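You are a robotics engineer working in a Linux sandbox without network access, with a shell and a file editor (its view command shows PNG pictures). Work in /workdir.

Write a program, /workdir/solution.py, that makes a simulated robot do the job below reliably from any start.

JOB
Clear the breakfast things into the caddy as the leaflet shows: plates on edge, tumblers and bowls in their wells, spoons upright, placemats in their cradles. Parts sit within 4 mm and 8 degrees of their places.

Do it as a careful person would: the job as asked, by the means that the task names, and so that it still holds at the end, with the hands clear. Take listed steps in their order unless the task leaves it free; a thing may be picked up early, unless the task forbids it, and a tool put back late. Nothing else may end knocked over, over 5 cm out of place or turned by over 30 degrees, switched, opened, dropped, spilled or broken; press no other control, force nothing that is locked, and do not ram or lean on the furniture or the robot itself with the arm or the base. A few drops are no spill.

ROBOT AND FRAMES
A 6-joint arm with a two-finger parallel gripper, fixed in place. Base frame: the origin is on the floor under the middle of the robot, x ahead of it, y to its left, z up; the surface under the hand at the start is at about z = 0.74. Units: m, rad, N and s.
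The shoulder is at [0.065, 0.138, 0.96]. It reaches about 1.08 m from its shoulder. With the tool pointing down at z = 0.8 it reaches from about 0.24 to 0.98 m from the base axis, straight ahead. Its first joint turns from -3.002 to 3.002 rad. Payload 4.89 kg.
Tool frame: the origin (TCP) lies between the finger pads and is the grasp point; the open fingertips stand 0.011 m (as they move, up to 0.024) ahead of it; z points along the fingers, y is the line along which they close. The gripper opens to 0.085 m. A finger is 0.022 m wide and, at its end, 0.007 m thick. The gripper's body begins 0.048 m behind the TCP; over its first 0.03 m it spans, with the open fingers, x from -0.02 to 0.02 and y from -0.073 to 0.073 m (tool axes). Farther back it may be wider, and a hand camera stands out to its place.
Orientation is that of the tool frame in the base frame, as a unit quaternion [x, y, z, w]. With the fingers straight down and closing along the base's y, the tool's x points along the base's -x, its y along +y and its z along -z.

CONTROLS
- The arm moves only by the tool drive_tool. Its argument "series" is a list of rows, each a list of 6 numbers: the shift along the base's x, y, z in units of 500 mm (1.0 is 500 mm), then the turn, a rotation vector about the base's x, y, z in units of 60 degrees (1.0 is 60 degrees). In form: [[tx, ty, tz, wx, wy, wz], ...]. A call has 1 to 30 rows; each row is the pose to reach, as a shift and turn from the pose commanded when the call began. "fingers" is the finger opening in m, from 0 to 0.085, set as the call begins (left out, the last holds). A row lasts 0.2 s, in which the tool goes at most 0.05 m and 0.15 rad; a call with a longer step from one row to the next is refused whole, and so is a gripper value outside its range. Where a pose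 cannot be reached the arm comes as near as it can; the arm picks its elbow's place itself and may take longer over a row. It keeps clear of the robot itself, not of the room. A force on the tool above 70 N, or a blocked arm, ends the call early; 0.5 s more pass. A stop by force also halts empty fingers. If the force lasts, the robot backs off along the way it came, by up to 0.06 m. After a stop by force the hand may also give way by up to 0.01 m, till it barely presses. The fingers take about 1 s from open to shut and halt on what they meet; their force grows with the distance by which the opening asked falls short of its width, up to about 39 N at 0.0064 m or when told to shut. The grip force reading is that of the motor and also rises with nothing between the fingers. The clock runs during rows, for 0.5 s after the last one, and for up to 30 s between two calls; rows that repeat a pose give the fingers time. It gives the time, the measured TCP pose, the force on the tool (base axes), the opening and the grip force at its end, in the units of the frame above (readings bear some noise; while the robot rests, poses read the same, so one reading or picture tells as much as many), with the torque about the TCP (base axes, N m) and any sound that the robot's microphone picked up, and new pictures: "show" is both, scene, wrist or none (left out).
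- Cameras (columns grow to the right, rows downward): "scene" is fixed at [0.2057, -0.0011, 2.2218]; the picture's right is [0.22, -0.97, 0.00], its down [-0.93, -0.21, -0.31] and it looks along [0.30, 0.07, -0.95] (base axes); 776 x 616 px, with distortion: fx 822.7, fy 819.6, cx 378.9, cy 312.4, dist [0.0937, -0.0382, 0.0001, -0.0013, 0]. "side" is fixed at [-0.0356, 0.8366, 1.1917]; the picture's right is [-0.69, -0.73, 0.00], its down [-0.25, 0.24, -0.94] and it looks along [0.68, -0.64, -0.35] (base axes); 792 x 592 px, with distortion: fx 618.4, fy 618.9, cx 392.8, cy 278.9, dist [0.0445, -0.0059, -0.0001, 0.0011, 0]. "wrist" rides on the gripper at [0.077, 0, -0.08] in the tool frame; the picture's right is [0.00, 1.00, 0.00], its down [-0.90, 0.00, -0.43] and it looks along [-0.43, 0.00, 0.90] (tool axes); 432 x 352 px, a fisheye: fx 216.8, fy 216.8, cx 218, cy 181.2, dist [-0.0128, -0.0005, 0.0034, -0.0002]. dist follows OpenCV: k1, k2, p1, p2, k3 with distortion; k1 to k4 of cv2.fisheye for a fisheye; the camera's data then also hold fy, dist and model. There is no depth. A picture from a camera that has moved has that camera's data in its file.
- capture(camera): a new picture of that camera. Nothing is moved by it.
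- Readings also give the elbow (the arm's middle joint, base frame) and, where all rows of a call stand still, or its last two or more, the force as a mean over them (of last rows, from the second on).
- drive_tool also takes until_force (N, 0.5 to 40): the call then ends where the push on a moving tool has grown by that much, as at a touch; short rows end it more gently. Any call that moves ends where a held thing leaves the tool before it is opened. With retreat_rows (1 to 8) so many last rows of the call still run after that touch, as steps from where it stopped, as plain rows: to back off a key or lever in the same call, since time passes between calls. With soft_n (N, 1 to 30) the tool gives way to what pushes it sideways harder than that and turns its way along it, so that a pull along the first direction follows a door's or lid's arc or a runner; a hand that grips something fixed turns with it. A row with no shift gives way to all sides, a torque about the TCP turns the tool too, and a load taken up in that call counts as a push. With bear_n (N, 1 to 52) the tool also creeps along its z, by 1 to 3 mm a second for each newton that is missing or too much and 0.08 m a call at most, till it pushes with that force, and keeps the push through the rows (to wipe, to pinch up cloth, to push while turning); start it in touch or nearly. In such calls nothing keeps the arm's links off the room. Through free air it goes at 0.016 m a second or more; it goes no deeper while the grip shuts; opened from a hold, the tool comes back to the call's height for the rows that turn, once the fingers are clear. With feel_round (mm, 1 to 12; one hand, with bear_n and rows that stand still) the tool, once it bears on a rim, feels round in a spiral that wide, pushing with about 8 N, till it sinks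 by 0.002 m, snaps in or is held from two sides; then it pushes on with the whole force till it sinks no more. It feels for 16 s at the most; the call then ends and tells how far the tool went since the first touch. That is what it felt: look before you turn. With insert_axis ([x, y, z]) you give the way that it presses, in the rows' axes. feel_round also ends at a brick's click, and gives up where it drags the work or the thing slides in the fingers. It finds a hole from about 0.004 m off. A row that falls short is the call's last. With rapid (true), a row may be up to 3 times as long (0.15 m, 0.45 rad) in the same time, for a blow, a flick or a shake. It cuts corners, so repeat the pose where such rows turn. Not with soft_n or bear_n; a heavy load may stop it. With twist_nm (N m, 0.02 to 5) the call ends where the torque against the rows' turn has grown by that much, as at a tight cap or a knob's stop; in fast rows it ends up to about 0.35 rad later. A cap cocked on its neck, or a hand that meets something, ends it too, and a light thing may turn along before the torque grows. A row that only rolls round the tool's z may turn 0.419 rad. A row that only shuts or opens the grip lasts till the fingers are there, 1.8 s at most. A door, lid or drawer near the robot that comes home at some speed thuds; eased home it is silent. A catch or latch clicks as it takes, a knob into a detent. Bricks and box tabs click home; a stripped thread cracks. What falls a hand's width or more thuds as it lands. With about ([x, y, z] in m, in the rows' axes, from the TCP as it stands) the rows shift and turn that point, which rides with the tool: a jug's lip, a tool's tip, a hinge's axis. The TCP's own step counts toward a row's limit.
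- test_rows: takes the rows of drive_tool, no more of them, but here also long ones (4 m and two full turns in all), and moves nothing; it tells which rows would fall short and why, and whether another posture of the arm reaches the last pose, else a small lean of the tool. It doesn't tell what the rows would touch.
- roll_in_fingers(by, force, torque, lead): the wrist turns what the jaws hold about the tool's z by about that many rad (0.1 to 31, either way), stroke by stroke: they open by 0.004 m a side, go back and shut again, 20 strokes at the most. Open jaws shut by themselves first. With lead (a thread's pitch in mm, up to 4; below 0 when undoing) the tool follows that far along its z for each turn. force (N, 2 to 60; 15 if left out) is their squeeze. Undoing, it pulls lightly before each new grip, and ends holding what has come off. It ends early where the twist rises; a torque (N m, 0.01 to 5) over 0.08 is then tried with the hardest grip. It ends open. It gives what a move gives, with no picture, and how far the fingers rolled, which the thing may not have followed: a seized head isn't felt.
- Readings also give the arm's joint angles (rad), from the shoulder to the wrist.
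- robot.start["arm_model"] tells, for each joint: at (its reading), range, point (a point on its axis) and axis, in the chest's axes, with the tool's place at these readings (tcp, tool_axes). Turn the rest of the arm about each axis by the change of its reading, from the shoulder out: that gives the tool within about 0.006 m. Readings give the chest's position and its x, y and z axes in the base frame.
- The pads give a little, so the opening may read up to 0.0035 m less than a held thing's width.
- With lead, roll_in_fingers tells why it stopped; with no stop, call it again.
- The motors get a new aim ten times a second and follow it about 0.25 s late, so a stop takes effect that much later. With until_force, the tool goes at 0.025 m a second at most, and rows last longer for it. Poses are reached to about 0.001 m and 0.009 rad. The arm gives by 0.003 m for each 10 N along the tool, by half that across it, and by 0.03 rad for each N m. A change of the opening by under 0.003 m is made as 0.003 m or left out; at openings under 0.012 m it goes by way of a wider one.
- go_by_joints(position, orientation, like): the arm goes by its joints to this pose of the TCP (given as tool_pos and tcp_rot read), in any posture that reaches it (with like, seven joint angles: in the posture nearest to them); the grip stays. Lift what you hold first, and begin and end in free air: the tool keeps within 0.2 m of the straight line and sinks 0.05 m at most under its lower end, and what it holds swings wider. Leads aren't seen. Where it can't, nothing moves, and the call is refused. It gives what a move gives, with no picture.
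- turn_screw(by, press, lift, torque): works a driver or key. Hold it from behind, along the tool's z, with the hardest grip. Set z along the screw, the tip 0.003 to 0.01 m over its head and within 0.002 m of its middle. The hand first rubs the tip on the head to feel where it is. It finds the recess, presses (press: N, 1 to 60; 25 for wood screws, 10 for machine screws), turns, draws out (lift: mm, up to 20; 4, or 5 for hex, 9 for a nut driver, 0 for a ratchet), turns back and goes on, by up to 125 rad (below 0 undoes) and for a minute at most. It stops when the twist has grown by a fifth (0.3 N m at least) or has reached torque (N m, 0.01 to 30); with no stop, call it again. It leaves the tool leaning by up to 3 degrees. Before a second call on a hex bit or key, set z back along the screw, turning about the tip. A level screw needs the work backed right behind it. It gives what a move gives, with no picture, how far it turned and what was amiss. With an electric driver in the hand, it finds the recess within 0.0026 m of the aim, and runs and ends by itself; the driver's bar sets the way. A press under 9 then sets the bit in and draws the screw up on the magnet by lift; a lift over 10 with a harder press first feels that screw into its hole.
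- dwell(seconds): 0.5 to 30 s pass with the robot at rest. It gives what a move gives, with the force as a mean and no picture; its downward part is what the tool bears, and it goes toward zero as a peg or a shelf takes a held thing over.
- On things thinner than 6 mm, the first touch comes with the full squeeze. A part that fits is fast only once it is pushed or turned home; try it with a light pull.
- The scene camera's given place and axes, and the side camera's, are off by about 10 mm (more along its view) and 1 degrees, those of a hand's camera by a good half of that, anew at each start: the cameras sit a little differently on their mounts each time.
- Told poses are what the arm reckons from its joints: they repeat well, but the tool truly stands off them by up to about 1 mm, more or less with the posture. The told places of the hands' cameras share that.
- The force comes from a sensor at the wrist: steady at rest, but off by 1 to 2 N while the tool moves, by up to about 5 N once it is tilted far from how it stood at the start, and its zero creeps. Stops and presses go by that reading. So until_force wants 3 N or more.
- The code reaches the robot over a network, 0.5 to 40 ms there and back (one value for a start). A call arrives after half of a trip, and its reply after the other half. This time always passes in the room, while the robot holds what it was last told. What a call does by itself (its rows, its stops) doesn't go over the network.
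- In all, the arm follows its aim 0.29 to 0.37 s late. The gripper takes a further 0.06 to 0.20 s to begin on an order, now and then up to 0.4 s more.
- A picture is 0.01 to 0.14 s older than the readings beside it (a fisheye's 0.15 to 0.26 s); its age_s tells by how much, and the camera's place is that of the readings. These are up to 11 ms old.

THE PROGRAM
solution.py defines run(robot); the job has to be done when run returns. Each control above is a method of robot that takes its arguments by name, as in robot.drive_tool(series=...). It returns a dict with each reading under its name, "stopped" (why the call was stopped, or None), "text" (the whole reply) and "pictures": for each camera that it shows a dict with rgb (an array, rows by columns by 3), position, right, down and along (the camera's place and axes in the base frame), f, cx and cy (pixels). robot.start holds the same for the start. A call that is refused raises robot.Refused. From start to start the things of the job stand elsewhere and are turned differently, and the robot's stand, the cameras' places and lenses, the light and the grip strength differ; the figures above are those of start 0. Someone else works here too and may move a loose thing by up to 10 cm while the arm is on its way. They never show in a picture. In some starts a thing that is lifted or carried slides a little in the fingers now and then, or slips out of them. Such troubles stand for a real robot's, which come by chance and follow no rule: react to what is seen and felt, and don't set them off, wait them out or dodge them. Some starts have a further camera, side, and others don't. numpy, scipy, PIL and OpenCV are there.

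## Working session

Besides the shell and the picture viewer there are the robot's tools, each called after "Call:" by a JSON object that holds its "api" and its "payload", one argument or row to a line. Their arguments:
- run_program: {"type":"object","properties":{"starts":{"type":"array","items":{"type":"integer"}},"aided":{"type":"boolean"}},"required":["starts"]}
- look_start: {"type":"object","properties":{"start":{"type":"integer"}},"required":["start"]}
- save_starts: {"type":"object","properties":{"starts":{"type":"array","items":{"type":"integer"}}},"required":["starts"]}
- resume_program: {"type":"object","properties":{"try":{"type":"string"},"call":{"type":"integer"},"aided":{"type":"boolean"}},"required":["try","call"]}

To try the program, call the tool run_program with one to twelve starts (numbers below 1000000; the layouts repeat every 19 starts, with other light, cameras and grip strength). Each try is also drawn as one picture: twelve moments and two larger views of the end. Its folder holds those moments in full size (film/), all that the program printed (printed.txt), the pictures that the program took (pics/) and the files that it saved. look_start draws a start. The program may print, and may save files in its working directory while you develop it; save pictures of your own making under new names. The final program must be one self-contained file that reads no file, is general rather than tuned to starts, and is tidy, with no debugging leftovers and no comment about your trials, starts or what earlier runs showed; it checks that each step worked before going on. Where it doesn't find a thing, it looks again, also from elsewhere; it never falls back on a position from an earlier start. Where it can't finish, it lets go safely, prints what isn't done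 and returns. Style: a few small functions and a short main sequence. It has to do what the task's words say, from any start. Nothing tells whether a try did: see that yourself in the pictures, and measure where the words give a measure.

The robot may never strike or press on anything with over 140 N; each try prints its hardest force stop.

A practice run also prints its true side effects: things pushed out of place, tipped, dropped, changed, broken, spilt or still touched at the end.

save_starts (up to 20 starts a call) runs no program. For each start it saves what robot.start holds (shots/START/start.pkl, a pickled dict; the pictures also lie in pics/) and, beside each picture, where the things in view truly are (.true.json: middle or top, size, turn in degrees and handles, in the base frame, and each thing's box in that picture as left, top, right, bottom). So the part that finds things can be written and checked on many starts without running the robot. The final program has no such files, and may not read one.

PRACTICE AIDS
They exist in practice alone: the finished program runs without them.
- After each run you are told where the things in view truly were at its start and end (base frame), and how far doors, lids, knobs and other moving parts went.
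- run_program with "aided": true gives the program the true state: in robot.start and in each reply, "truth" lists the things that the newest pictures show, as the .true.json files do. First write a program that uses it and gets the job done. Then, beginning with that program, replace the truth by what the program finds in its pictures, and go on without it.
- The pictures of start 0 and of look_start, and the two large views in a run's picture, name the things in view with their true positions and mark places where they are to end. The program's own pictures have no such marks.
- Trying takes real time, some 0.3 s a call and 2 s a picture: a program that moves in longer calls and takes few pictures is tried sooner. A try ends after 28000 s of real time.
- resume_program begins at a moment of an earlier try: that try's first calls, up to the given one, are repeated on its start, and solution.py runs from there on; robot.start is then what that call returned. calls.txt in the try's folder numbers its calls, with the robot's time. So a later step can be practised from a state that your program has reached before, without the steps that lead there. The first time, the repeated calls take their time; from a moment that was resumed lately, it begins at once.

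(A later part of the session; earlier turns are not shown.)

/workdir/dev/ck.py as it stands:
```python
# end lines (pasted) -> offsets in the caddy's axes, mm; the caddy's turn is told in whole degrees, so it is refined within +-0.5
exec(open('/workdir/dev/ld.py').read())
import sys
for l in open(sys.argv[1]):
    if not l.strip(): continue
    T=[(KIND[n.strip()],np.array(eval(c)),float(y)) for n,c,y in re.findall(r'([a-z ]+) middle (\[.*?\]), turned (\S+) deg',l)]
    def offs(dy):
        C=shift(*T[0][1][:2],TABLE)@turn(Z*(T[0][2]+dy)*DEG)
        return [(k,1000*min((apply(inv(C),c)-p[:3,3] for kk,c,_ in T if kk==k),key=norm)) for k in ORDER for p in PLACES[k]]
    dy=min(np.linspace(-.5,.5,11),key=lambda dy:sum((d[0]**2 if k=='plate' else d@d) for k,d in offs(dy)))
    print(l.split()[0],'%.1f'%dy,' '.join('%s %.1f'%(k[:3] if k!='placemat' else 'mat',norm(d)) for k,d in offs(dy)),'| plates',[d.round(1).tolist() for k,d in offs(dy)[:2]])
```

```bash
cd /workdir && cat > dev/e030.txt <<'EOF'
119 : clearing caddy middle [0.608, 0.12, 0.784], turned -90.0 degrees; breakfast plate middle [0.717, 0.207, 0.841], turned 82.0 degrees; steel curry bowl middle [0.624, 0.062, 0.771], turned 57.0 degrees; steel tumbler middle [0.702, 0.061, 0.794], turned -80.0 degrees; breakfast spoon middle [0.616, 0.244, 0.824], turned 11.0 degrees; rolled placemat middle [0.503, 0.12, 0.769], turned 90.0 degrees; breakfast plate middle [0.685, 0.205, 0.841], turned 91.0 degrees; steel curry bowl middle [0.624, -0.017, 0.771], turned -93.0 degrees; steel tumbler middle [0.701, -0.015, 0.794], turned -69.0 degrees; breakfast spoon middle [0.616, 0.165, 0.824], turned 7.0 degrees; rolled placemat middle [0.555, 0.121, 0.769], turned 90.0 degrees
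120 : clearing caddy middle [0.7, -0.016, 0.784], turned -89.0 degrees; breakfast plate middle [0.809, 0.072, 0.841], turned -82.0 degrees; steel curry bowl middle [0.717, -0.151, 0.771], turned -105.0 degrees; steel tumbler middle [0.795, -0.071, 0.794], turned -26.0 degrees; breakfast spoon middle [0.705, 0.11, 0.824], turned 8.0 degrees; rolled placemat middle [0.594, -0.017, 0.769], turned 91.0 degrees; breakfast plate middle [0.777, 0.069, 0.841], turned -87.0 degrees; steel curry bowl middle [0.716, -0.072, 0.771], turned 129.0 degrees; steel tumbler middle [0.795, -0.15, 0.794], turned -102.0 degrees; breakfast spoon middle [0.706, 0.029, 0.824], turned 7.0 degrees; rolled placemat middle [0.647, -0.016, 0.769], turned 91.0 degrees
121 : clearing caddy middle [0.575, 0.179, 0.784], turned -93.0 degrees; breakfast plate middle [0.689, 0.258, 0.841], turned -92.0 degrees; steel curry bowl middle [0.587, 0.121, 0.771], turned -7.0 degrees; steel tumbler middle [0.665, 0.115, 0.794], turned -172.0 degrees; breakfast spoon middle [0.59, 0.302, 0.824], turned 5.0 degrees; rolled placemat middle [0.47, 0.185, 0.769], turned 87.0 degrees; breakfast plate middle [0.657, 0.261, 0.841], turned 82.0 degrees; steel curry bowl middle [0.583, 0.041, 0.771], turned -87.0 degrees; steel tumbler middle [0.66, 0.039, 0.794], turned -93.0 degrees; breakfast spoon middle [0.585, 0.223, 0.824], turned 1.0 degrees; rolled placemat middle [0.522, 0.185, 0.769], turned 87.0 degrees
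122 : clearing caddy middle [0.559, -0.029, 0.784], turned 15.0 degrees; breakfast plate middle [0.458, 0.025, 0.841], turned -161.0 degrees; steel curry bowl middle [0.686, 0.02, 0.771], turned -82.0 degrees; steel tumbler middle [0.665, 0.096, 0.794], turned 164.0 degrees; breakfast spoon middle [0.514, -0.035, 0.824], turned 110.0 degrees; rolled placemat middle [0.572, -0.081, 0.769], turned 15.0 degrees; breakfast plate middle [0.447, 0.055, 0.841], turned 16.0 degrees; steel curry bowl middle [0.61, 0.002, 0.771], turned -89.0 degrees; steel tumbler middle [0.592, 0.077, 0.794], turned 147.0 degrees; breakfast spoon middle [0.436, -0.053, 0.824], turned 111.0 degrees; rolled placemat middle [0.586, -0.132, 0.769], turned 15.0 degrees
123 : clearing caddy middle [0.521, -0.022, 0.784], turned -88.0 degrees; breakfast plate middle [0.626, 0.069, 0.841], turned -92.0 degrees; steel curry bowl middle [0.539, -0.079, 0.771], turned -31.0 degrees; steel tumbler middle [0.617, -0.076, 0.794], turned 13.0 degrees; breakfast spoon middle [0.522, 0.103, 0.824], turned 13.0 degrees; rolled placemat middle [0.415, -0.026, 0.769], turned -87.0 degrees; breakfast plate middle [0.594, 0.068, 0.841], turned 97.0 degrees; steel curry bowl middle [0.543, -0.158, 0.771], turned -84.0 degrees; steel tumbler middle [0.62, -0.152, 0.794], turned -6.0 degrees; breakfast spoon middle [0.527, 0.023, 0.824], turned 12.0 degrees; rolled placemat middle [0.469, -0.023, 0.769], turned 93.0 degrees
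124 : clearing caddy middle [0.641, 0.075, 0.784], turned -88.0 degrees; breakfast plate middle [0.748, 0.163, 0.841], turned -89.0 degrees; steel curry bowl middle [0.659, 0.017, 0.771], turned -26.0 degrees; steel tumbler middle [0.738, 0.021, 0.794], turned 135.0 degrees; breakfast spoon middle [0.644, 0.199, 0.824], turned 10.0 degrees; rolled placemat middle [0.535, 0.071, 0.769], turned -88.0 degrees; breakfast plate middle [0.716, 0.16, 0.841], turned -85.0 degrees; steel curry bowl middle [0.661, -0.062, 0.771], turned -73.0 degrees; steel tumbler middle [0.739, -0.058, 0.794], turned -100.0 degrees; breakfast spoon middle [0.646, 0.12, 0.824], turned -164.0 degrees; rolled placemat middle [0.589, 0.073, 0.769], turned 92.0 degrees
125 : clearing caddy middle [0.492, 0.082, 0.784], turned 88.0 degrees; breakfast plate middle [0.412, -0.001, 0.841], turned -91.0 degrees; steel curry bowl middle [0.481, 0.217, 0.771], turned -129.0 degrees; steel tumbler middle [0.403, 0.22, 0.794], turned -93.0 degrees; breakfast spoon middle [0.484, 0.037, 0.824], turned -173.0 degrees; rolled placemat middle [0.546, 0.08, 0.769], turned -92.0 degrees; breakfast plate middle [0.38, 0.0, 0.841], turned -84.0 degrees; steel curry bowl middle [0.478, 0.139, 0.771], turned -94.0 degrees; steel tumbler middle [0.4, 0.143, 0.794], turned -96.0 degrees; breakfast spoon middle [0.482, -0.042, 0.824], turned -173.0 degrees; rolled placemat middle [0.599, 0.079, 0.769], turned 88.0 degrees
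EOF
python3 dev/ck.py dev/e030.txt; sed -n 260,680p solution.py
```

```text
119 -0.1 pla 3.4 pla 2.6 tum 1.4 tum 1.7 bow 0.5 bow 0.7 spo 0.9 spo 1.0 mat 1.2 mat 0.8 | plates [[-2.2, 2.4, -0.8], [-0.1, 2.5, -0.8]]
120 -0.2 pla 4.2 pla 4.0 tum 1.2 tum 1.4 bow 1.5 bow 1.4 spo 1.5 spo 0.7 mat 1.1 mat 0.6 | plates [[-1.5, 3.8, -0.8], [1.1, 3.8, -0.8]]
121 -0.5 pla 2.8 pla 3.2 tum 1.0 tum 1.9 bow 0.6 bow 1.1 spo 0.9 spo 0.4 mat 2.8 mat 0.7 | plates [[-0.8, 2.6, -0.8], [-1.9, 2.4, -0.8]]
122 -0.2 pla 4.0 pla 3.9 tum 1.5 tum 1.9 bow 1.0 bow 1.5 spo 1.3 spo 1.5 mat 0.8 mat 0.9 | plates [[-1.8, 3.4, -0.8], [1.1, 3.6, -0.8]]
123 0.5 pla 2.9 pla 3.1 tum 0.8 tum 2.3 bow 0.6 bow 0.6 spo 0.8 spo 0.9 mat 2.2 mat 0.8 | plates [[-1.3, 2.5, -0.8], [-1.7, 2.5, -0.8]]
124 -0.2 pla 3.4 pla 4.1 tum 1.4 tum 0.5 bow 1.1 bow 1.3 spo 0.7 spo 0.8 mat 1.8 mat 0.8 | plates [[0.4, 3.3, -0.8], [2.4, 3.2, -0.8]]
125 0.3 pla 3.2 pla 3.2 tum 0.8 tum 1.4 bow 1.0 bow 2.0 spo 0.9 spo 0.9 mat 0.6 mat 1.4 | plates [[-0.3, 3.1, -0.8], [-0.3, 3.1, -0.8]]
    nearest = np.full(points.shape[:-1], np.inf)
    for thing in things:
        local = np.moveaxis(apply(inv(thing.pose), points), -1, 0)
        for *middle, x, y, z, rounding in SOLIDS[thing.kind]:
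            a, b, up = (np.abs(p - m) - half for p, m, half in zip(local, middle, (x - rounding, y - rounding, z)))
            nearest = np.minimum(nearest, corner(corner(a, b) - rounding, up))
    return nearest


def corner(a, b):
    """The signed distance from the quarter plane where a and b are both below zero."""
    return np.sqrt(np.maximum(a, 0) ** 2 + np.maximum(b, 0) ** 2) + np.minimum(np.maximum(a, b), 0)


# ---------------------------------------------------------------- seeing

class View:
    """A picture of the hand camera. `mount` corrects the camera's told place."""

    def __init__(self, picture, opening, mount):
        self.lens, self.opening, self.mount = picture, opening, mount
        self.told = shift(*picture["position"])
        self.told[:3, :3] = np.column_stack([picture["right"], picture["down"], picture["along"]])
        self.rgb = cv2.GaussianBlur(picture["rgb"].astype(np.float32), (0, 0), 0.6) + 8

    @property
    def camera(self):
        return nudge(self.told, self.mount)

    def project(self, points):
        lens, local = self.lens, apply(inv(self.camera), points)
        angle = np.arctan2(norm(local[..., :2], axis=-1), local[..., 2])[..., None]
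        angle = angle * np.polyval([*lens["dist"][::-1], 1], np.minimum(angle, 1.3) ** 2)
        return unit(local[..., :2]) * angle * (lens["f"], lens["fy"]) + (lens["cx"], lens["cy"])

    def shows(self, pixels):
        """Which pixels lie in the picture and off the gripper."""
        across, row = np.abs(pixels[..., 0] - self.lens["cx"]), pixels[..., 1]
        aside = across - 930 * self.opening
        gripper = (aside > -6) & (row > 203 + 130 * self.opening + 0.5 * np.maximum(aside - 25, 0))
        inside = (across < 208) & (np.hypot(across, row - self.lens["cy"]) < 215) & (row > 4) & (row < 325)
        return inside & ~gripper

    def colours(self, pixels):
        pixels = pixels.astype(np.float32)
        return cv2.remap(self.rgb, pixels[..., 0], pixels[..., 1], cv2.INTER_CUBIC, borderMode=cv2.BORDER_REPLICATE)


def slopes(views, grid, tint):
    """The direction in which the tint rises, on a level grid of points, averaged over the views."""
    total, weights = 0, 1e-6
    for view in views:
        pixels, ray = view.project(grid), view.camera[:3, 3] - grid
        weight = (view.shows(pixels) * unit(ray)[..., 2] / (ray ** 2).sum(-1)).clip(0)[..., None]
        level = cv2.GaussianBlur(np.log(np.maximum(view.colours(pixels), 4)) @ tint, (0, 0), 1.0)
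        slope = np.dstack(np.gradient(level))
        slope = np.dstack([slope, -(slope * ray[..., :2]).sum(-1) / np.maximum(ray[..., 2], 0.01)])
        total = total + weight * slope / np.maximum(norm(slope, axis=-1, keepdims=True), 0.07)
        weights = weights + weight
    return (total / weights).astype(np.float32)


def search(views, outline, middle, reach, spins, cell):
    """The poses within reach (along x, y, z) of `middle` in which the outline matches the views
    best, with their scores."""
    border = int(norm(outline[:, :3], axis=1).max() / cell) + 2
    xs, ys, levels = (np.arange(-int(r / cell), int(r / cell) + 1) for r in reach)
    wide = [np.arange(cells[0] - border, cells[-1] + border + 1) for cells in (xs, ys)]
    grid = middle + cell * np.stack(np.meshgrid(*wide, [0], indexing="ij"), -1)[:, :, 0]
    layer = cache(lambda level, *tint: slopes(views, grid + cell * level * Z, np.array(tint)))
    best, which = np.zeros((len(xs), len(ys))), np.zeros((len(xs), len(ys), 2), int)
    for number, spin in enumerate(spins):
        rows = turned(spin, outline).astype(np.float32)
        cells = (np.round(rows[:, :3] / cell).astype(int) + (border, border, 0)).tolist()
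        for level in levels:
            score = -sum(layer(level + k, *row[6:])[i:i + len(xs), j:j + len(ys)] @ row[3:6]
                         for (i, j, k), row in zip(cells, rows)) / len(rows)
            which[score > best], best = (number, level), np.maximum(best, score)
    peaks = map(tuple, np.argwhere((best == cv2.dilate(best, np.ones((9, 9), np.uint8))) & (best > 0)))
    return [(best[i, j], shift(*middle + cell * np.array([xs[i], ys[j], which[i, j, 1]])) @ spins[which[i, j, 0]])
            for i, j in sorted(peaks, key=lambda at: -best[at])[:10]]


def silhouette(aspect, eye):
    """The outline as it is seen from the eye (in the thing's axes), and its direction at each point."""
    outline = OUTLINES[aspect].copy()
    if aspect not in SLENDER:
        return outline, np.cross(Z, outline[:, 3:6])
    outline[:, 1] *= 1 + 0.5 * np.minimum(outline[:, 1] ** 2 / (eye[:2] @ eye[:2]), 0.25)
    outline = turned(turn(Z * np.arctan2(-eye[1], -eye[0])), outline)
    directions = np.cross(unit(eye * (1, 1, 0)), outline[:, 3:6])
    if not aspect.startswith("toppled"):
        return outline, directions
    ends, facing = outline[:, 5] != 0, (eye - outline[:, :3]) * outline[:, 3:6]
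    directions[ends] = np.cross(Z, outline[ends, 3:6])
    hidden = (outline[:, 5] > 0) & (facing[:, :2].sum(1) * facing[:, 2] > 0)  # the rim, inside the silhouette
    return outline[~hidden], directions[~hidden]


def edges(view, thing, reach, screens):
    """Looks across the thing's outline for its edges. Gives their points (in its own axes), the
    pixels found, the normals there, weights, and how many of the points were in sight."""
    outline, directions = silhouette(thing.aspect, apply(inv(thing.pose), view.camera[:3, 3]))
    points, normals = apply(thing.pose, outline[:, :3]), outline[:, 3:6] @ thing.pose[:3, :3].T
    pixels = view.project(points)
    along = unit(view.project(apply(thing.pose, outline[:, :3] + 1e-4 * directions)) - pixels)
    across = along[:, ::-1] * (1, -1)
    across *= np.sign(((view.project(points + 1e-4 * normals) - pixels) * across).sum(1))[:, None]
    sight = points[:, None] + unit(view.camera[:3, 3] - points)[:, None] * np.arange(0.004, 0.16, 0.006)[:, None]
    visible = view.shows(pixels) & (distance(screens, sight).min(1) > -0.001)
    steps = np.arange(-reach - 1, reach + 1.01, 0.25)
    colours = np.mean([view.colours((pixels + k * along)[:, None] + steps[:, None] * across[:, None])
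                       for k in (-1.5, 0, 1.5)], 0)
    level = (colours / colours.mean(1, keepdims=True) * outline[:, None, 6:]).sum(-1)
    drop, steps = level[:, :-6] - level[:, 6:], steps[4:-4]
    before, here, after = drop[:, :-2], drop[:, 1:-1], drop[:, 2:]
    strength = here * ((here >= before) & (here > after)) * np.exp(-0.5 * (steps / reach) ** 2)
    at = np.arange(len(points)), strength.argmax(1)
    offset = steps[at[1]] + 0.125 * (before - after)[at] / np.minimum((before - 2 * here + after)[at], -1e-6)
    good = visible & (strength[at] > 0.06)
    found = pixels + offset[:, None] * across
    return outline[good, :3], found[good], across[good], np.minimum(strength[at][good] / 0.25, 1), visible.sum()


def fit(views, thing, leeway, screens=(), frame=None, reaches=(6, 4, 2.5, 2)):
    """Draws the thing's outline onto the edges in the views. `leeway` is how far it may plausibly
    shift and turn, in the frame (the base's axes at its middle, if none is given); six further
    numbers let the camera's mount be fitted too. Gives the fitted thing, with `share` (how much of
    its visible outline matches) and `sight` (how many whole outlines' worth was visible)."""
    frame = shift(*thing.pose[:3, 3]) if frame is None else frame
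    mount, leeway = views[0].mount, np.array(leeway) + 1e-9
    x = np.r_[np.zeros(6), mount][:len(leeway)] / leeway

    def moved(x):
        mount[:len(x) - 6] = (x * leeway)[6:]
        return Thing(thing.kind, nudge(frame, x * leeway) @ inv(frame) @ thing.pose)

    def misses(x):
        pose = moved(x).pose
        return np.concatenate([((view.project(apply(pose, points)) - pixels) * normals).sum(1)
                               for view, (points, pixels, normals, *_) in zip(views, found)])

    for reach in reaches:
        found = [edges(view, moved(x), reach, screens) for view in views]
        weights = np.concatenate([f[3] for f in found])
        for _ in range(3):
            miss = misses(x)
            slope = np.array([misses(x + step) - miss for step in 1e-3 * np.eye(len(x))]) / 1e-3
            trust = slope * weights ** 2 / (1 + (miss / (reach / 4)) ** 2)
            x = x - np.linalg.solve(trust @ slope.T + np.eye(len(x)), trust @ miss + x)
    fitted, whole = moved(x), len(OUTLINES[thing.aspect])
    fitted.sight = sum(f[-1] for f in found) / whole
    fitted.share = weights[np.abs(misses(x)) < 1.6].sum() / whole / max(fitted.sight, 0.25)
    return fitted


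FLAT, ASKEW = (0.01, 0.01, 0, 0, 0, 0.1), (0.01, 0.01, 0.01, 0.1, 0.1, 0.1)
YAWS = {"caddy": range(0, 360, 3), "leaflet": range(-130, -49, 3), "spoon": range(0, 360, 5),
        "placemat": range(0, 180, 3), "toppled tumbler": range(0, 360, 10), "toppled bowl": range(0, 360, 10)}
TILTS = {"plate": range(0, 91, 10), "tumbler": range(0, 46, 15), "bowl": range(0, 46, 15), "spoon": range(30, 151, 12),
         "placemat": range(69, 91, 7), "toppled tumbler": range(60, 106, 15), "toppled bowl": range(60, 91, 15)}


def sparse(aspect, count):
    return OUTLINES[aspect][::max(1, len(OUTLINES[aspect]) // count)]


def search_table(views, aspect):
    """Poses in which a thing may rest on the table."""
    rest = shift(0.75, 0.05, TABLE) @ RESTING[aspect]
    spins = [turn(Z * yaw * DEG) @ turn(rotvec(rest)) for yaw in YAWS.get(aspect, [0])]
    count, cell = (160, 0.004) if aspect in ("caddy", "leaflet") else (40, 0.003)
    return search(views, sparse(aspect, count), rest[:3, 3], (0.48, 0.8, 0), spins, cell)


def search_askew(views, aspect, near):
    """Poses in which a thing may lie near a point, tilted or on top of something."""
    step = 8 if aspect in ("spoon", "placemat") else 12
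    spins = [turn(Z * yaw * DEG) @ turn(Y * tilt * DEG) for tilt in TILTS[aspect]
             for yaw in np.linspace(0, 360, 1 + int(360 / step * np.sin(tilt * DEG)), endpoint=False)]
    outline = sparse(aspect, 36 if aspect.startswith("toppled") else 24)
    return search(views, outline, np.r_[near[:2], TABLE + 0.06], (0.17, 0.17, 0.05), spins, 0.004)


# ---------------------------------------------------------------- moving

class Setback(Exception):
    """A step did not work."""


def backed(tool, by=0.07):
    return tool @ shift(z=-by)


def between(start, end, shares, pivot=np.eye(4), delay=0.0):
    """Poses on the way from start to end. The pivot (tool axes) goes straight, the turn about the
    vertical goes the way round that the wrist allows, and the tilting waits for `delay` of the way."""
    swing = (posture(end)[0] - posture(start)[0])[[0, 3]].sum()
    tilt = rotvec(turn(-Z * swing) @ end @ inv(start))
    a, b = start @ pivot, end @ pivot
    facing = shift(*-a[:3, 3]) @ a @ inv(pivot)
    return [shift(*(a + t * (b - a))[:3, 3]) @ turn(Z * swing * t) @ turn(tilt * max(t - delay, 0) / (1 - delay))
            @ facing for t in shares]


def within_reach(tool):
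    """The pose, drawn in toward the shoulder if it lies too far out."""
    inward = unit((SHOULDER - tool[:3, 3]) * (1, 1, 0))
    nearer = (shift(*inward * d) @ tool for d in np.arange(0, 0.2, 0.01))
    return next((pose for pose in nearer if posture(pose)[2] > -0.002), tool)


def raised(path, start, end, cover, things):
    """The path, with each pose raised as far as it takes to pass the things. Gives the rises too."""
    covers, steps = np.array([cover(pose) for pose in path]), np.arange(len(path))
    at_start, at_end = (max(clearance(cover(pose), things), 0.002) for pose in (start, end))
    wanted = np.minimum(np.minimum(at_start + 0.005 * steps, at_end + 0.005 * steps[::-1]), 0.02) - 0.001
    rises = np.full(len(path), 0.315)
    for step in 0.16 / 2 ** np.arange(6):
        rises -= step * (clearance(covers + np.multiply.outer(rises - step, [0, 0, 1, 0])[:, None], things) > wanted)
    rises[[0, -1]] = np.maximum(rises[[0, -1]], [(start - path[0])[2, 3], (end - path[-1])[2, 3]])
    rises = (rises - 0.02 * np.maximum(np.abs(steps[:, None] - steps) - 1, 0)).max(1)
    return [within_reach(shift(z=rise) @ pose) for rise, pose in zip(rises, path)], rises


def route(start, end, opening, things, load, area):
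    """A way from start to above end that keeps the arm and its load clear of the things. The empty
    hand flies high. A load stays low, level and among the things, where a fall does it no harm."""
    pivot, cargo = (np.eye(4), np.zeros((0, 3))) if load is None else (load.pose, load.surface())
    if load and load.kind in ("tumbler", "placemat"):  # held so deep that it may sink in the grip and stay
        things = [Thing(thing.kind, shift(z=0.01) @ thing.pose) for thing in things]
    shares, (a, b) = np.linspace(0, 1, 25), ((pose @ pivot)[:3, 3] for pose in (start, end))
    heights = a[2] + shares * (b - a)[2]
    sink = np.minimum(heights - TABLE - 0.13, 0) if load is None else heights - heights.min()
    bends = (product((0, -0.05, 0.05, -0.11, 0.11, -0.18, 0.18), (0, -0.05, 0.05), (0.6, 0)) if load
             else product((0, -0.11, 0.11), [0], [0]))

    def cover(tool):
        return np.vstack([balls(tool, opening), np.c_[apply(tool, cargo), np.full(len(cargo), -0.01)]])

    ways = []
    for bow, wave, delay in bends:
        aside = np.outer(bow * np.sin(np.pi * shares) + wave * np.sin(2 * np.pi * shares), unit(np.cross(Z, b - a)))
        path = [within_reach(shift(*step) @ pose)
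                for step, pose in zip(aside - np.outer(sink, Z), between(start, end, shares, pivot, delay))]
        path, rises = raised(path, start, end, cover, things)
        if min(posture(pose)[2] for pose in path) > -0.015:
            track = np.array([(pose @ pivot)[:3, 3] for pose in path])
            astray = np.array([max(0.03 - cv2.pointPolygonTest(area, (x, y), True), 0) for x, y, _ in track])
            ways.append((norm(np.diff(track, axis=0), axis=1) @ (0.02 + rises + astray)[1:], path))
    return min(ways, key=lambda way: way[0])[1] if ways else None


def footprint(things):
    """The part of the table that the things show to be there."""
    return cv2.convexHull(np.vstack([thing.surface()[:, :2] for thing in things]).astype(np.float32))


class Hand:
    def __init__(self, robot):
        self.robot, self.mount, self.area = robot, np.zeros(6), np.zeros((1, 2), np.float32)
        self.note(robot.start)

    def note(self, reply):
        self.pose = shift(*reply["tool_pos"]) @ turn(Rotation.from_quat(reply["tcp_rot"]).as_rotvec())
        self.opening, self.stopped = reply["width"], reply["stopped"]

    def drive(self, poses, **options):
        rows = [[*(pose - self.pose)[:3, 3] / 0.5, *rotvec(pose @ inv(self.pose)) / (60 * DEG)] for pose in poses]
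        try:
            self.note(self.robot.drive_tool(series=rows, **options))
        except self.robot.Refused as refusal:
            raise Setback(str(refusal)) from refusal

    def follow(self, path, pace, **options):
        """Goes through the poses, at most `pace` metres a row, until something stops it."""
        path = [self.pose] + path
        turns = [rotvec(b @ inv(a)) for a, b in zip(path, path[1:])]
        lengths = [max(norm((b - a)[:3, 3]), 0.3 * norm(w)) + 1e-9 for a, b, w in zip(path, path[1:], turns)]
        marks = np.r_[0, np.cumsum(lengths)]
        count = int(marks[-1] / pace) + 1
        poses = []
        for where in np.interp(np.arange(1, count + 1) / count, marks / marks[-1], np.arange(len(path))):
            i = min(int(where), len(turns) - 1)
            poses.append(turn(turns[i] * (where - i)) @ path[i])
            poses[-1][:3, 3] = (path[i] + (where - i) * (path[i + 1] - path[i]))[:3, 3]
        for first in range(0, count, 29):
            stretch = poses[first:first + 29]
            self.drive(stretch + stretch[-1:], **options)
            if not self.stopped and norm((self.pose - stretch[-1])[:3, 3]) > 0.015:
                self.stopped = "the arm fell short"
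            if self.stopped:
                break

    def move(self, *path, pace=0.01):
        self.follow(list(path), pace)
        if self.stopped:
            raise Setback(self.stopped)

    def feel(self, goal, force=5.0, pace=0.004):
        """Creeps toward the goal until something pushes back. Returns how far short it ended."""
        self.follow([goal], pace, until_force=force)
        return norm((self.pose - goal)[:3, 3])

    def travel(self, goal, things, load=None):
        """Goes round and over the things to the goal, feeling its way for the last of the descent."""
        path = route(self.pose, goal, self.opening, things, load, self.area)
        if path is None:
            raise Setback("no clear way for the arm")
        self.move(*path, pace=0.02 if load else 0.035)
        if norm((path[-1] - goal)[:3, 3]) > 0.001 and self.feel(goal, 8) > 0.005:
            raise Setback("something is in the way")

    def fingers(self, opening):
        self.drive([self.pose] * 4, fingers=opening)

    def look(self):
        return View(self.robot.capture(camera="wrist")["pictures"]["wrist"], self.opening, self.mount)

    def tour(self, poses, things):
        """Takes a picture from each of the poses that it can get to."""
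        self.fingers(0.085)
        views = []
        for pose in map(within_reach, poses):
            if merit(pose, 0.085, things) > 0 and route(self.pose, pose, 0.085, things, None, self.area):
                self.travel(pose, things)
                views.append(self.look())
        return views


# ---------------------------------------------------------------- places and grips

ORDER = ("plate", "tumbler", "bowl", "spoon", "placemat")
FLOOR = 0.0118
PLACES = {  # in the caddy's axes, in the order of filling
    "plate": [shift(-0.085, y, FLOOR + 0.09) @ turn(X * 90 * DEG) for y in (0.1064, 0.0744)],
    "tumbler": [shift(x, 0.094, FLOOR + 0.0425) for x in WELLS_X],
    "bowl": [shift(x, 0.016, FLOOR + 0.019) for x in WELLS_X],
    "spoon": [shift(x, HOLES_Y, FLOOR + 0.0725) for x in HOLES_X],
    "placemat": [shift(0, y, FLOOR + 0.0175) @ LYING for y in (-0.0538, -0.1057)],
}
PLATE_LEAN = shift(z=-0.003) @ turn(-X * 3 * DEG)  # how a plate settles against the back of its slot
HOVER = {"plate": 0.09, "tumbler": 0.036, "bowl": 0.036, "spoon": 0.052, "placemat": 0.04}
WIDTH = {"plate": 0.003, "tumbler": 0.057, "bowl": 0.073, "spoon": 0.012, "placemat": 0.035}
WIDE = {"plate": 0.016, "tumbler": 0.078, "bowl": 0.085, "spoon": 0.022, "placemat": 0.055}
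NARROW = {"plate": 0.014, "tumbler": 0.068, "bowl": 0.083, "spoon": 0.02, "placemat": 0.043}


def spins(axis, degrees):
    return [turn(axis * d * DEG) for d in degrees]


FLIPS, ROUND = spins(Z, (0, 180)), spins(Z, range(0, 360, 15))
TAKE_SPINS = {"plate": ROUND, "tumbler": ROUND, "bowl": ROUND, "spoon": [shift()], "placemat": spins(X, (0, 180))}
PUT_SPINS = {**TAKE_SPINS, "plate": [shift()], "spoon": ROUND}


def slanted(lean, roll=0):
    return DOWN @ turn(X * roll * DEG) @ turn(Y * lean * DEG)


def grips(kind):
    """The tool poses, in a thing's own axes, in which it may be stowed, each with its drawback."""
    tip = fingertips(WIDTH[kind])
    if kind == "plate":  # pinched by its flared wall
        wall = shift(0, 0.0888, 0.01) @ turn(-X * 22 * DEG) @ DOWN @ shift(z=0.014 - tip)
        return [(wall @ flip, 0) for flip in FLIPS]
    if kind == "tumbler":
        return [(shift(z=0.0325) @ slanted(-lean), lean) for lean in (0, 15, 30)]
    if kind == "bowl":
        return [(shift(z=0.019 - 0.0002 * lean) @ slanted(-lean) @ shift(z=0.013 - tip - 0.0004 * lean), 2 * lean)
                for lean in (0, 12, 24)]
    if kind == "spoon":  # slanted, so that the handle stands out toward the camera
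        return [(inv(LYING) @ shift(-0.004, 0, -0.005) @ slanted(40) @ shift(0.011, 0, -tip), 0)]
    return [(inv(LYING) @ shift(0.02) @ slanted(-lean) @ shift(z=0.011 - tip), lean) for lean in (0, 15, 30)]


def sideways(kind, lean, down=0.0):
    """A grip just below a cup's rim, or farther down, for a cup that has toppled."""
    return shift(z=(0.024 if kind == "tumbler" else 0.016) - down) @ slanted(lean)


def fetching_grips(kind):
    """Grips in which a thing that lies awkwardly can be fetched, to be laid ready on the table."""
    if kind in CUPS:
        downs = (0, 0.02) if kind == "tumbler" else (0,)
        return grips(kind) + [(sideways(kind, lean * s, down), lean + 2000 * down)
                              for lean, s, down in product(range(45, 121, 15), (-1, 1), downs)]
    if kind != "spoon":
        return [(grip @ flip, drawback) for grip, drawback in grips(kind) for flip in FLIPS]
    holds, tips = [], [(x, y, fingertips(0.02)) for x in (-0.011, 0.011) for y in (-0.017, 0.017)]
    slants = [*product((0, -20, 20, -40, 40, -52, 52), (0, -10, 10)), *product((0, -20, 20), (-16, 16, -22, 22))]
    for (lean, roll), flip in product(slants, FLIPS):
        tool = slanted(lean, roll) @ shift(0.011 * np.clip(lean / 30, -1, 1), 0, -fingertips(0.02)) @ flip
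        tool = backed(tool, (-0.0055 - apply(tool, tips)[:, 2].min()) / -tool[2, 2])
        holds.append((inv(LYING) @ shift(-0.006) @ tool, abs(lean) / 2 + roll ** 2 / 4))
    return holds


def approaches(kind, fetching):
    """How the hand may be turned about a thing that it takes: the turn, the opening, the drawback."""
    ways = [(spin, opening[kind], drawback) for spin in TAKE_SPINS[kind]
            for opening, drawback in ((WIDE, 0), (NARROW, 50))]
    if kind == "spoon" and fetching:  # closing fingers swing it into line
        ways += [(shift(z=-0.006) @ turn(X * skew * DEG) @ shift(z=0.006), 0.02 + 0.0005 * abs(skew), 4 * abs(skew))
                 for skew in (-25, -15, 15, 25)]
    return ways


def access(tool, opening, things):
    """How good a tool pose is, together with the straight approach to it."""
    return min(merit(backed(tool, by), opening, things) for by in (0, 0.02, 0.045, 0.07))


def alike(a, b):
    """Whether two tool poses make much the same grasp."""
    return norm((a - b)[:3, 3]) < 0.02 and a[:3, 2] @ b[:3, 2] > 0.985 and abs(a[:3, 1] @ b[:3, 1]) > 0.9


def takes(thing, grip, others, fetching, failed=()):
    """The ways to get the thing into the grip: how easy it is, the hand's turn about it, the opening."""
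```

```bash
cd /workdir && sed -n 680,1100p solution.py
```

```text
    """The ways to get the thing into the grip: how easy it is, the hand's turn about it, the opening."""
    ways = [(access(thing.pose @ spin @ grip, opening, others), drawback, spin, opening)
            for spin, opening, drawback in approaches(thing.kind, fetching)
            if not any(alike(thing.pose @ spin @ grip, pose) for pose in failed)]
    return [(room - 0.0002 * drawback, spin, opening) for room, drawback, spin, opening in ways if room > 0]


def ease(thing, others):
    """How easily the thing can be fetched from among the others."""
    return max((take[0] - 0.0002 * drawback for grip, drawback in fetching_grips(thing.kind)
                for take in takes(thing, grip, others, True)), default=-1)


def choose(thing, goals, others, failed, fetching=False):
    """The best way to take the thing and set it down: the hand's turn about it, the opening, the
    grip and one of the goals. Grasps like the failed ones are left out. None if there is no way."""
    kind, options = thing.kind, []
    for grip, drawback in fetching_grips(kind) if fetching else grips(kind):
        ways = takes(thing, grip, others, fetching, failed)
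        for goal in goals if ways else []:
            put = min(merit(shift(z=up) @ backed(goal @ grip, by), NARROW[kind], others)
                      for up, by in ((0.005, 0), (0, 0.03), (HOVER[kind], 0)))
            options += [(put + take - 0.0002 * drawback - 0.003 * norm(rotvec(goal @ inv(thing.pose @ spin))),
                         spin, opening, grip, goal) for take, spin, opening in ways if put > 0]
    return max(options, key=lambda option: option[0])[1:] if options else None


def free_spots(thing, aspect, area, now, later):
    """Other poses on the table, the nearest first, that are free now and from which it is easily
    taken later, with room and reach to spare."""
    kind = thing.kind
    grip = grips(kind)[0][0] if aspect == kind else sideways(kind, -45)
    middles = [middle for middle in product(np.arange(0.3, 1, 0.03), np.arange(-0.6, 0.7, 0.03))
               if cv2.pointPolygonTest(area, middle, True) > 0.06 and norm(middle - thing.pose[:2, 3]) > 0.02]
    for middle, spin in product(sorted(middles, key=lambda middle: norm(middle - thing.pose[:2, 3])), ROUND):
        pose = shift(*middle, TABLE) @ spin @ RESTING[aspect]
        if distance(now, Thing(kind, pose).surface()).min() > 0.015 and access(pose @ grip, WIDE[kind], later) > 0.023:
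            yield pose


def fetching_plan(thing, area, now, later, failed):
    """A way to lay a thing that lies awkwardly ready on the table. A toppled cup that can't be
    stood up at once is laid down where it can be. None if there is no way."""
    for aspect in [thing.kind] + [thing.aspect] * thing.aspect.startswith("toppled"):
        spots = free_spots(thing, aspect, area, now, later)
        for count in (30, 90, 270):
            if plan := choose(thing, list(islice(spots, count)), now, failed, fetching=True):
                return plan
    return None


# ---------------------------------------------------------------- keeping track of the things

MOUNT = (0.006, 0.006, 0.006, 0.012, 0.012, 0.012)  # how far the hand camera may be off its told place
SLACK = {  # how far a thing may be off its seat, along the caddy's axes and in tilt
    "plate": (0.0015, 0.004, 0.004, 0.1), "tumbler": (0.004, 0.004, 0.004, 0.1), "bowl": (0.004, 0.004, 0.004, 0.1),
    "spoon": (0.004, 0.004, 0.004, 0.037), "placemat": (0.002, 0.004, 0.004, 0.1)}
SURVEYS = [[turn(Z * bearing * DEG) @ shift(radius, 0, height) @ DOWN for bearing, radius in stops]
           for height, stops in ((1.1, ((-38, 0.55), (4, 0.5), (46, 0.55), (36, 0.83), (4, 0.83), (-30, 0.83))),
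                                 (1.04, ((-42, 0.7), (-20, 0.88), (22, 0.9), (46, 0.78), (26, 0.58), (-18, 0.58))))]


def around(point, away=0.33):
    """Tool poses from which the camera sees a point of the table from several sides."""
    x, y = point[:2]
    return [shift(x, y, TABLE + 0.03) @ turn(Z * (np.arctan2(y, x) + yaw * DEG)) @ turn(-Y * tilt * DEG) @ DOWN
            @ shift(0.35 * away - 0.077, 0, 0.08 - 0.937 * away)
            for yaw, tilt in ((-160, 0), (-80, 0), (0, 20), (100, 0))]


def refit(views, thing, leeway, screens, reaches=(6, 4, 2.5, 2)):
    """Fits a thing. A placemat looks much the same all along, so it is tried at several offsets."""
    slides = (0, -0.009, 0.009, -0.018, 0.018, -0.028, 0.028) if thing.kind == "placemat" else (0,)
    starts = [Thing(thing.kind, thing.pose @ shift(z=slide)) for slide in slides]
    return max((fit(views, start, leeway, screens, reaches=reaches) for start in starts), key=lambda seen: seen.share)


def confirm(views, thing, screens):
    """The thing's pose as the views show it: unchanged if they don't show it well, None if it is gone."""
    views = [view for view in views if norm((view.camera - thing.pose)[:3, 3]) < 0.42]
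    if not views:
        return thing.pose
    if thing.aspect == "racked":  # it can only roll along its slot
        seen = fit(views, thing, (0.005, 0, 0.0005, 0, 0.005, 0), screens, thing.pose)
    elif thing.aspect == "standing":  # it can only lean in its hole
        seen = fit(views, thing, (0.001, 0.001, 0, 0.05, 0.05, 0), screens, thing.pose @ shift(z=-0.0535))
    else:
        seen = refit(views, thing, FLAT, screens)
    moved = norm((seen.pose - thing.pose)[:3, 3])
    if thing.kind == "spoon" and not thing.resting and len(views) < 2:  # one view only tells that it is there
        seen.pose, moved = thing.pose, 0
    faint = thing.aspect != thing.kind  # steel that stands on edge mirrors the wood
    if seen.sight > 0.4 and (moved > 0.012 or seen.share < (0.35 if thing.resting and not faint else 0.15)):
        return None
    clear = seen.sight > 0.25 and seen.share > (0.25 if faint else 0.4)
    return seen.pose if clear and moved < 0.012 else thing.pose


class Scene:
    def __init__(self, caddy, leaflet):
        self.caddy, self.leaflet, self.things = caddy, leaflet, []
        self.busy = caddy   # what the hand last worked on
        self.doubt = None   # a point round which things have to be looked for anew
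        self.fresh = False  # whether nothing was moved since the last stocktaking
        self.failed = []    # tool poses of grasps that came to nothing

    def besides(self, thing=None):
        return [self.caddy, self.leaflet] + [other for other in self.things if other is not thing]

    def of(self, kind):
        return [thing for thing in self.things if thing.kind == kind]

    def seat(self, kind, place):
        """The pose in which a thing comes to rest in the place."""
        return self.caddy.pose @ place @ (PLATE_LEAN if kind == "plate" else shift())

    def misfit(self, thing, place):
        """How far the thing is from sitting in the place; up to 1 is well within what is allowed."""
        seat = self.seat(thing.kind, place)
        apart = (thing.pose - seat)[:3, 3] @ self.caddy.pose[:3, :3]
        parallel = thing.pose[:3, 2] @ seat[:3, 2]
        tilt = np.arccos(np.clip(abs(parallel) if thing.kind == "placemat" else parallel, -1, 1))
        return max(np.abs([*apart, tilt]) / SLACK[thing.kind])

    def unfilled(self, allowed):
        return [(kind, place) for kind in ORDER for place in PLACES[kind]
                if not any(self.misfit(thing, place) < allowed for thing in self.of(kind))]

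    def check(self, view, things, screens):
        """Makes sure that those of the things that the view shows are still where they were."""
        for thing in [] if self.fresh else things:
            if thing.resting and confirm([view], thing, [other for other in screens if other is not thing]) is None:
                raise Setback(f"the {thing.kind} has been moved")

    def candidates(self, views, kind):
        """Where a missing thing may be, each with how convincing that is."""
        guesses = [(0.23 if kind == "plate" else 0.12, self.seat(kind, place) @ turn(Z * (kind == "spoon")), FLAT)
                   for place in PLACES[kind] if self.doubt is not None]
        for aspect in (kind, f"toppled {kind}") if kind in CUPS and self.doubt is not None else (kind,):
            bonus = 0.05 if aspect == kind else 0.1
            for score, pose in search_table(views, aspect)[:7]:
                if distance([self.caddy], Thing(kind, pose).surface()).min() < -0.004:
                    guesses.append((bonus - 0.1, shift(z=FLOOR) @ pose, ASKEW))
                elif score > 0.25 and distance([self.leaflet], pose[None, :3, 3])[0] > 0:
                    guesses.append((bonus, pose, FLAT))
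            if self.doubt is not None:
                guesses += [(bonus - 0.1, pose, ASKEW) for _, pose in search_askew(views, aspect, self.doubt)]
        for bonus, pose, leeway in guesses:
            near = sorted(views, key=lambda view: norm((view.camera - pose)[:3, 3]))[:5]
            seen = refit(near, Thing(kind, pose), leeway, self.besides(), (4, 3, 2))
            lowest = seen.surface()[:, 2].min() - TABLE
            if lowest > -0.015 and min(lowest, distance(self.besides(), seen.surface()).min()) < 0.004:
                yield seen.share * min(seen.sight / 1.5, 1) + bonus, seen

    def update(self, views):
        """Brings the known things into line with the views, and adds those that were missing."""
        pose = confirm(views, self.caddy, self.besides())
        motion = (find_caddy(views, (6, 4, 3, 2)).pose if pose is None else pose) @ inv(self.caddy.pose)
        for thing in [self.caddy] + [thing for thing in self.things if not thing.resting]:
            thing.pose = motion @ thing.pose
        for thing in self.things[:]:
            pose = confirm(views, thing, self.besides(thing))
            if pose is None:
                self.things.remove(thing)
            elif thing.aspect != "racked" or norm((pose - thing.pose)[:3, 3]) > 0.003:  # a close look told it better
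                thing.pose = pose
        found = [guess for kind in ORDER if len(self.of(kind)) < 2 for guess in self.candidates(views, kind)]
        for quality, thing in sorted(found, key=lambda guess: -guess[0]):
            clash = any(min(distance([a], b.core()).min() for a, b in ((thing, other), (other, thing))) < -0.002
                        for other in self.things)
            if quality > 0.5 and len(self.of(thing.kind)) < 2 and not clash:
                self.things.append(thing)


def find_caddy(views, reaches):
    caddy = Thing("caddy", search_table(views, "caddy")[0][1])
    return fit(views, caddy, FLAT, [caddy], reaches=reaches)


def explore(hand):
    """Finds the caddy and the leaflet, fits the camera's mount on the caddy, then finds the things."""
    views = []
    for poses in SURVEYS:
        views += hand.tour(poses, [])
        caddy, leaflet = find_caddy(views, (4, 3)), Thing("leaflet", search_table(views, "leaflet")[0][1])
        views += hand.tour(around(caddy.pose[:3, 3], 0.27), [leaflet])
        for seen, reaches in ((views[:len(poses)], (4, 3)), (views, (8, 6, 4)), (views, (3, 2, 1.5))):
            caddy = fit(seen, caddy, FLAT + MOUNT, [caddy], reaches=reaches)
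        if caddy.share > 0.3:
            scene = Scene(caddy, leaflet)
            take_stock(hand, scene, [[], SURVEYS[1]], views)
            hand.area = footprint(scene.besides())
            return scene
    raise Setback("the caddy was not found")


def take_stock(hand, scene, tours, views=()):
    """Makes one tour after the other until all things are accounted for."""
    for poses in tours:
        views = [*views, *hand.tour(poses, scene.besides())]
        scene.update(views)
        if len(scene.things) == 2 * len(ORDER):
            break
    scene.doubt, scene.fresh = None, True


# ---------------------------------------------------------------- the job

IN_HAND = {"spoon": (0, 0.0005, 0.004, 0.01, 0, 0), "placemat": (0.003, 0.0005, 0.004, 0.01, 0.03, 0),
           **dict.fromkeys(("plate", "tumbler", "bowl"), (0.004, 0.001, 0.004, 0.02, 0.05, 0))}


def holds(hand, kind):
    taper = 0.005 if kind == "tumbler" else 0
    return hand.opening > 0.001 and -0.004 - taper < hand.opening - WIDTH[kind] < 0.004


def check_grip(hand, load):
    """Sees how the load now sits in the fingers. Returns the picture."""
    if not holds(hand, load.kind):
        raise Setback(f"the {load.kind} has slipped out")
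    view, held = hand.look(), Thing(load.kind, hand.pose @ load.pose)
    load.pose = inv(hand.pose) @ fit([view], held, IN_HAND[load.kind], (), held.pose, (10, 6, 4, 2.5, 2)).pose
    return view


def grasp(hand, scene, thing, spin, opening, grip):
    hand.fingers(min(opening, hand.opening))
    hand.travel(backed(thing.pose @ spin @ grip), scene.besides())
    hand.fingers(opening)
    view = hand.look()
    pose = confirm([view], thing, scene.besides(thing))
    if pose is None:
        raise Setback(f"the {thing.kind} is not where it was")
    thing.pose = pose
    scene.check(view, scene.besides(thing)[2:], scene.besides())
    tool = pose @ spin @ grip
    hand.move(backed(tool))
    landed = hand.feel(tool, 6) > 0.005
    if not landed and thing.kind == "spoon" and abs(tool[:3, 1] @ pose[:3, 1]) < 0.99:
        hand.move(shift(z=-0.004) @ hand.pose, pace=0.001)  # skewed jaws only catch it right on the table
    hand.fingers(opening if landed else 0)
    if landed or not holds(hand, thing.kind):
        scene.failed.append(tool)
        raise Setback(f"the fingers did not get hold of the {thing.kind}")


def lining_up(scene, thing, goal):
    """Stops on the way to the goal. A placemat that falls askew on the caddy rolls far, so it is
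    turned into line beside the caddy and brought in lengthwise."""
    x = apply(inv(scene.caddy.pose), thing.pose[:3, 3])[0]
    stop = Thing(thing.kind, goal.copy())
    stop.pose[:3, 3] = apply(scene.caddy.pose, (0.34 * np.sign(x), -0.08, 0.029))
    wanted = thing.kind == "placemat" and abs(x) > 0.2 and not Thing(thing.kind, goal).resting
    return [stop.pose] if wanted and distance(scene.besides(), stop.surface()).min() > 0.015 else []


def deliver(hand, scene, thing, load, goal):
    """Carries the load over the goal and lowers it by feel. Returns how far short it came to rest."""
    far = norm((thing.pose - goal)[:3, 3]) > 0.012
    hover = shift(z=HOVER[load.kind] if far else 0.004)
    hand.move(shift(z=0.011 if far else 0.004) @ hand.pose, pace=0.006)
    if far:
        check_grip(hand, load)
        for stop in lining_up(scene, thing, goal) + [hover @ goal]:
            hand.travel(stop @ inv(load.pose), scene.besides(), load)
    view = check_grip(hand, load)
    scene.check(view, [scene.caddy], scene.besides(thing) + [Thing(load.kind, hand.pose @ load.pose)])
    aim = goal @ inv(load.pose)
    hand.move(hover @ aim)
    short = hand.feel(shift(z=-0.002) @ aim, pace=0.0014)
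    if short > 0.02 or not holds(hand, load.kind):
        hand.move(hover @ aim)
        raise Setback(f"the {load.kind} did not go in")
    return short


def transfer(hand, scene, thing, spin, opening, grip, goal):
    """Takes the thing to the goal, and sees where it has come to rest. If that fails, puts it back."""
    scene.busy = thing
    grasp(hand, scene, thing, spin, opening, grip)
    origin, load = hand.pose, Thing(thing.kind, inv(grip))
    scene.things.remove(thing)
    try:
        short = deliver(hand, scene, thing, load, goal)
    except Setback:
        hand.fingers(0)
        if holds(hand, thing.kind):
            scene.failed.append(origin)
            hand.travel(shift(z=0.025) @ origin, scene.besides(), load)
            hand.feel(origin, pace=0.002)
        thing.pose = hand.pose @ load.pose
        raise
    hand.fingers(NARROW[thing.kind])
    thing.pose = goal @ PLATE_LEAN if thing.kind == "plate" and goal[2, 2] < 0.5 else goal
    hand.move(backed(hand.pose, 0.03 if thing.kind == "plate" else 0.045), pace=0.008)
    pose = confirm([hand.look()], thing, scene.besides())
    if pose is None or short > 0.007:
        raise Setback(f"the {thing.kind} may not be where it was put")
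    thing.pose, scene.fresh = pose, False
    scene.things.append(thing)


def relocate(hand, scene, thing, goals, later):
    """Takes the thing to one of the goals, or else lays it ready on the table. A grasp that has
    failed is repeated only where there is no other. Tells whether there was a way."""
    others = scene.besides(thing)
    for failed in [scene.failed] * bool(scene.failed) + [[]]:
        plan = choose(thing, goals, others, failed) or fetching_plan(thing, hand.area, others, later, failed)
        if plan:
            transfer(hand, scene, thing, *plan)
            return True
    return False


def square(hand, scene, spoon, seat):
    """Pinches a standing spoon by its bowl and sets it upright, turned the way the leaflet shows.
    Then looks from two sides whether it has stayed so."""
    scene.busy, others, options = spoon, scene.besides(spoon), []
    for flip, spin in product(FLIPS, FLIPS):
        grip = shift(z=0.066) @ DOWN @ turn(Z * 90 * DEG) @ flip
        start, end = spoon.pose @ grip, seat @ spin @ grip
        worst = min(merit(pose, 0.032, others) for pose in between(start, end, np.linspace(0, 1, 7)))
        options.append((worst - 0.003 * norm(rotvec(end @ inv(start))), start, end))
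    _, start, end = max(options, key=lambda option: option[0])
    hand.fingers(min(hand.opening, 0.032))
    hand.travel(backed(start, 0.05), scene.besides())
    hand.fingers(0.032)
    if hand.feel(start, 4) > 0.005:
        raise Setback("the fingers landed on the spoon")
    hand.fingers(0.003)
    hand.move(end, pace=0.03)
    if not 0.004 < hand.opening < 0.009:
        raise Setback("the fingers missed the spoon's bowl")
    hand.fingers(0.02)
    spoon.pose = seat
    hand.move(backed(end, 0.05))
    views = [hand.look()]
    crosswise = [backed(end, 0.05) @ spin for spin in spins(Z, (-90, 90))]
    hand.move(max(crosswise, key=lambda pose: merit(pose, 0.02, others)), pace=0.03)
    pose = confirm(views + [hand.look()], spoon, others)
    if pose is None:
        raise Setback("the spoon is not in its hole")
    spoon.pose = pose


def fetch_awkward(hand, scene):
    """Lays ready what the arm could hardly get at once the things before it are in the caddy."""
    for rank, kind in enumerate(ORDER[1:], 1):
        later = [scene.caddy, scene.leaflet] + [thing for thing in scene.things if thing.kind in ORDER[rank + 1:]]
        later += [Thing(before, scene.seat(before, place)) for before in ORDER[:rank] for place in PLACES[before]]
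        for thing in scene.of(kind):
            ease_later = ease(thing, later)
            if ease_later < 0.008 and ease(thing, scene.besides(thing)) > ease_later + 0.005:
                relocate(hand, scene, thing, [], later)
    return True


def fill(hand, scene, kind, place, allowed):
    """Does the next thing that the place needs. Tells whether nothing more can be done for it."""
    seat = scene.seat(kind, place)
    free = [thing for thing in scene.of(kind)
            if all(other is place or scene.misfit(thing, other) > 3 for other in PLACES[kind])]
    onward = scene.caddy.pose[:3, 0] * (-1 if kind == "placemat" else 1)  # so that their ways don't cross
    free.sort(key=lambda thing: (min(norm((thing.pose - seat)[:3, 3]), 0.2), thing.pose[:3, 3] @ onward))
    for thing in free:
        if scene.misfit(thing, place) < allowed and (kind != "spoon" or abs(thing.pose[:3, 0] @ seat[:3, 1]) < 0.05):
            return True
        if thing.aspect == "standing" and norm((thing.pose - seat)[:3, 3]) < 0.012:
            square(hand, scene, thing, seat)
            return False
        others, goals = scene.besides(thing), [scene.caddy.pose @ place @ spin for spin in PUT_SPINS[kind]]
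        blocked = distance(others[1:], Thing(kind, goals[0]).surface()).min() < -0.003
        if not blocked and relocate(hand, scene, thing, goals, others):
            return False
    return True


def withdraw(hand):
    """Lets go and rises clear."""
    hand.fingers(min(hand.opening + 0.012, 0.085))
    rise = TABLE + 0.2 - hand.pose[2, 3]
    if rise > 0:
        hand.follow([backed(hand.pose, 0.03), within_reach(shift(z=rise) @ backed(hand.pose, 0.03))], 0.01)


def persist(hand, scene, step):
    """Repeats a step until it is finished. After a setback, finds out anew where everything is."""
    setbacks = []
    for attempt in range(10):
        try:
            if scene.doubt is not None:
                take_stock(hand, scene, [around(scene.doubt), *SURVEYS])
            if step(attempt):
                return
        except Setback as setback:
            print(f"Looking again: {setback}")
            scene.doubt = scene.busy.pose[:3, 3]
            withdraw(hand)
            setbacks.append(str(setback))
            if setbacks.count(str(setback)) > 3:
                return


def run(robot):
    hand = Hand(robot)
    try:
        scene = explore(hand)
    except Setback as setback:
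        print(f"Nothing is cleared away: {setback}")
        return
    persist(hand, scene, lambda _: fetch_awkward(hand, scene))
    for allowed in (1, 1.3, 1.5):
        for kind, place in scene.unfilled(allowed):
            persist(hand, scene, lambda attempt: fill(hand, scene, kind, place, allowed + 0.1 * attempt))
        scene.doubt = scene.caddy.pose[:3, 3]
        persist(hand, scene, lambda _: True)
        if not scene.unfilled(1.3):
            break
    for kind, _ in scene.unfilled(1.7):
        print(f"Not done: a {kind} is not in its place")
```

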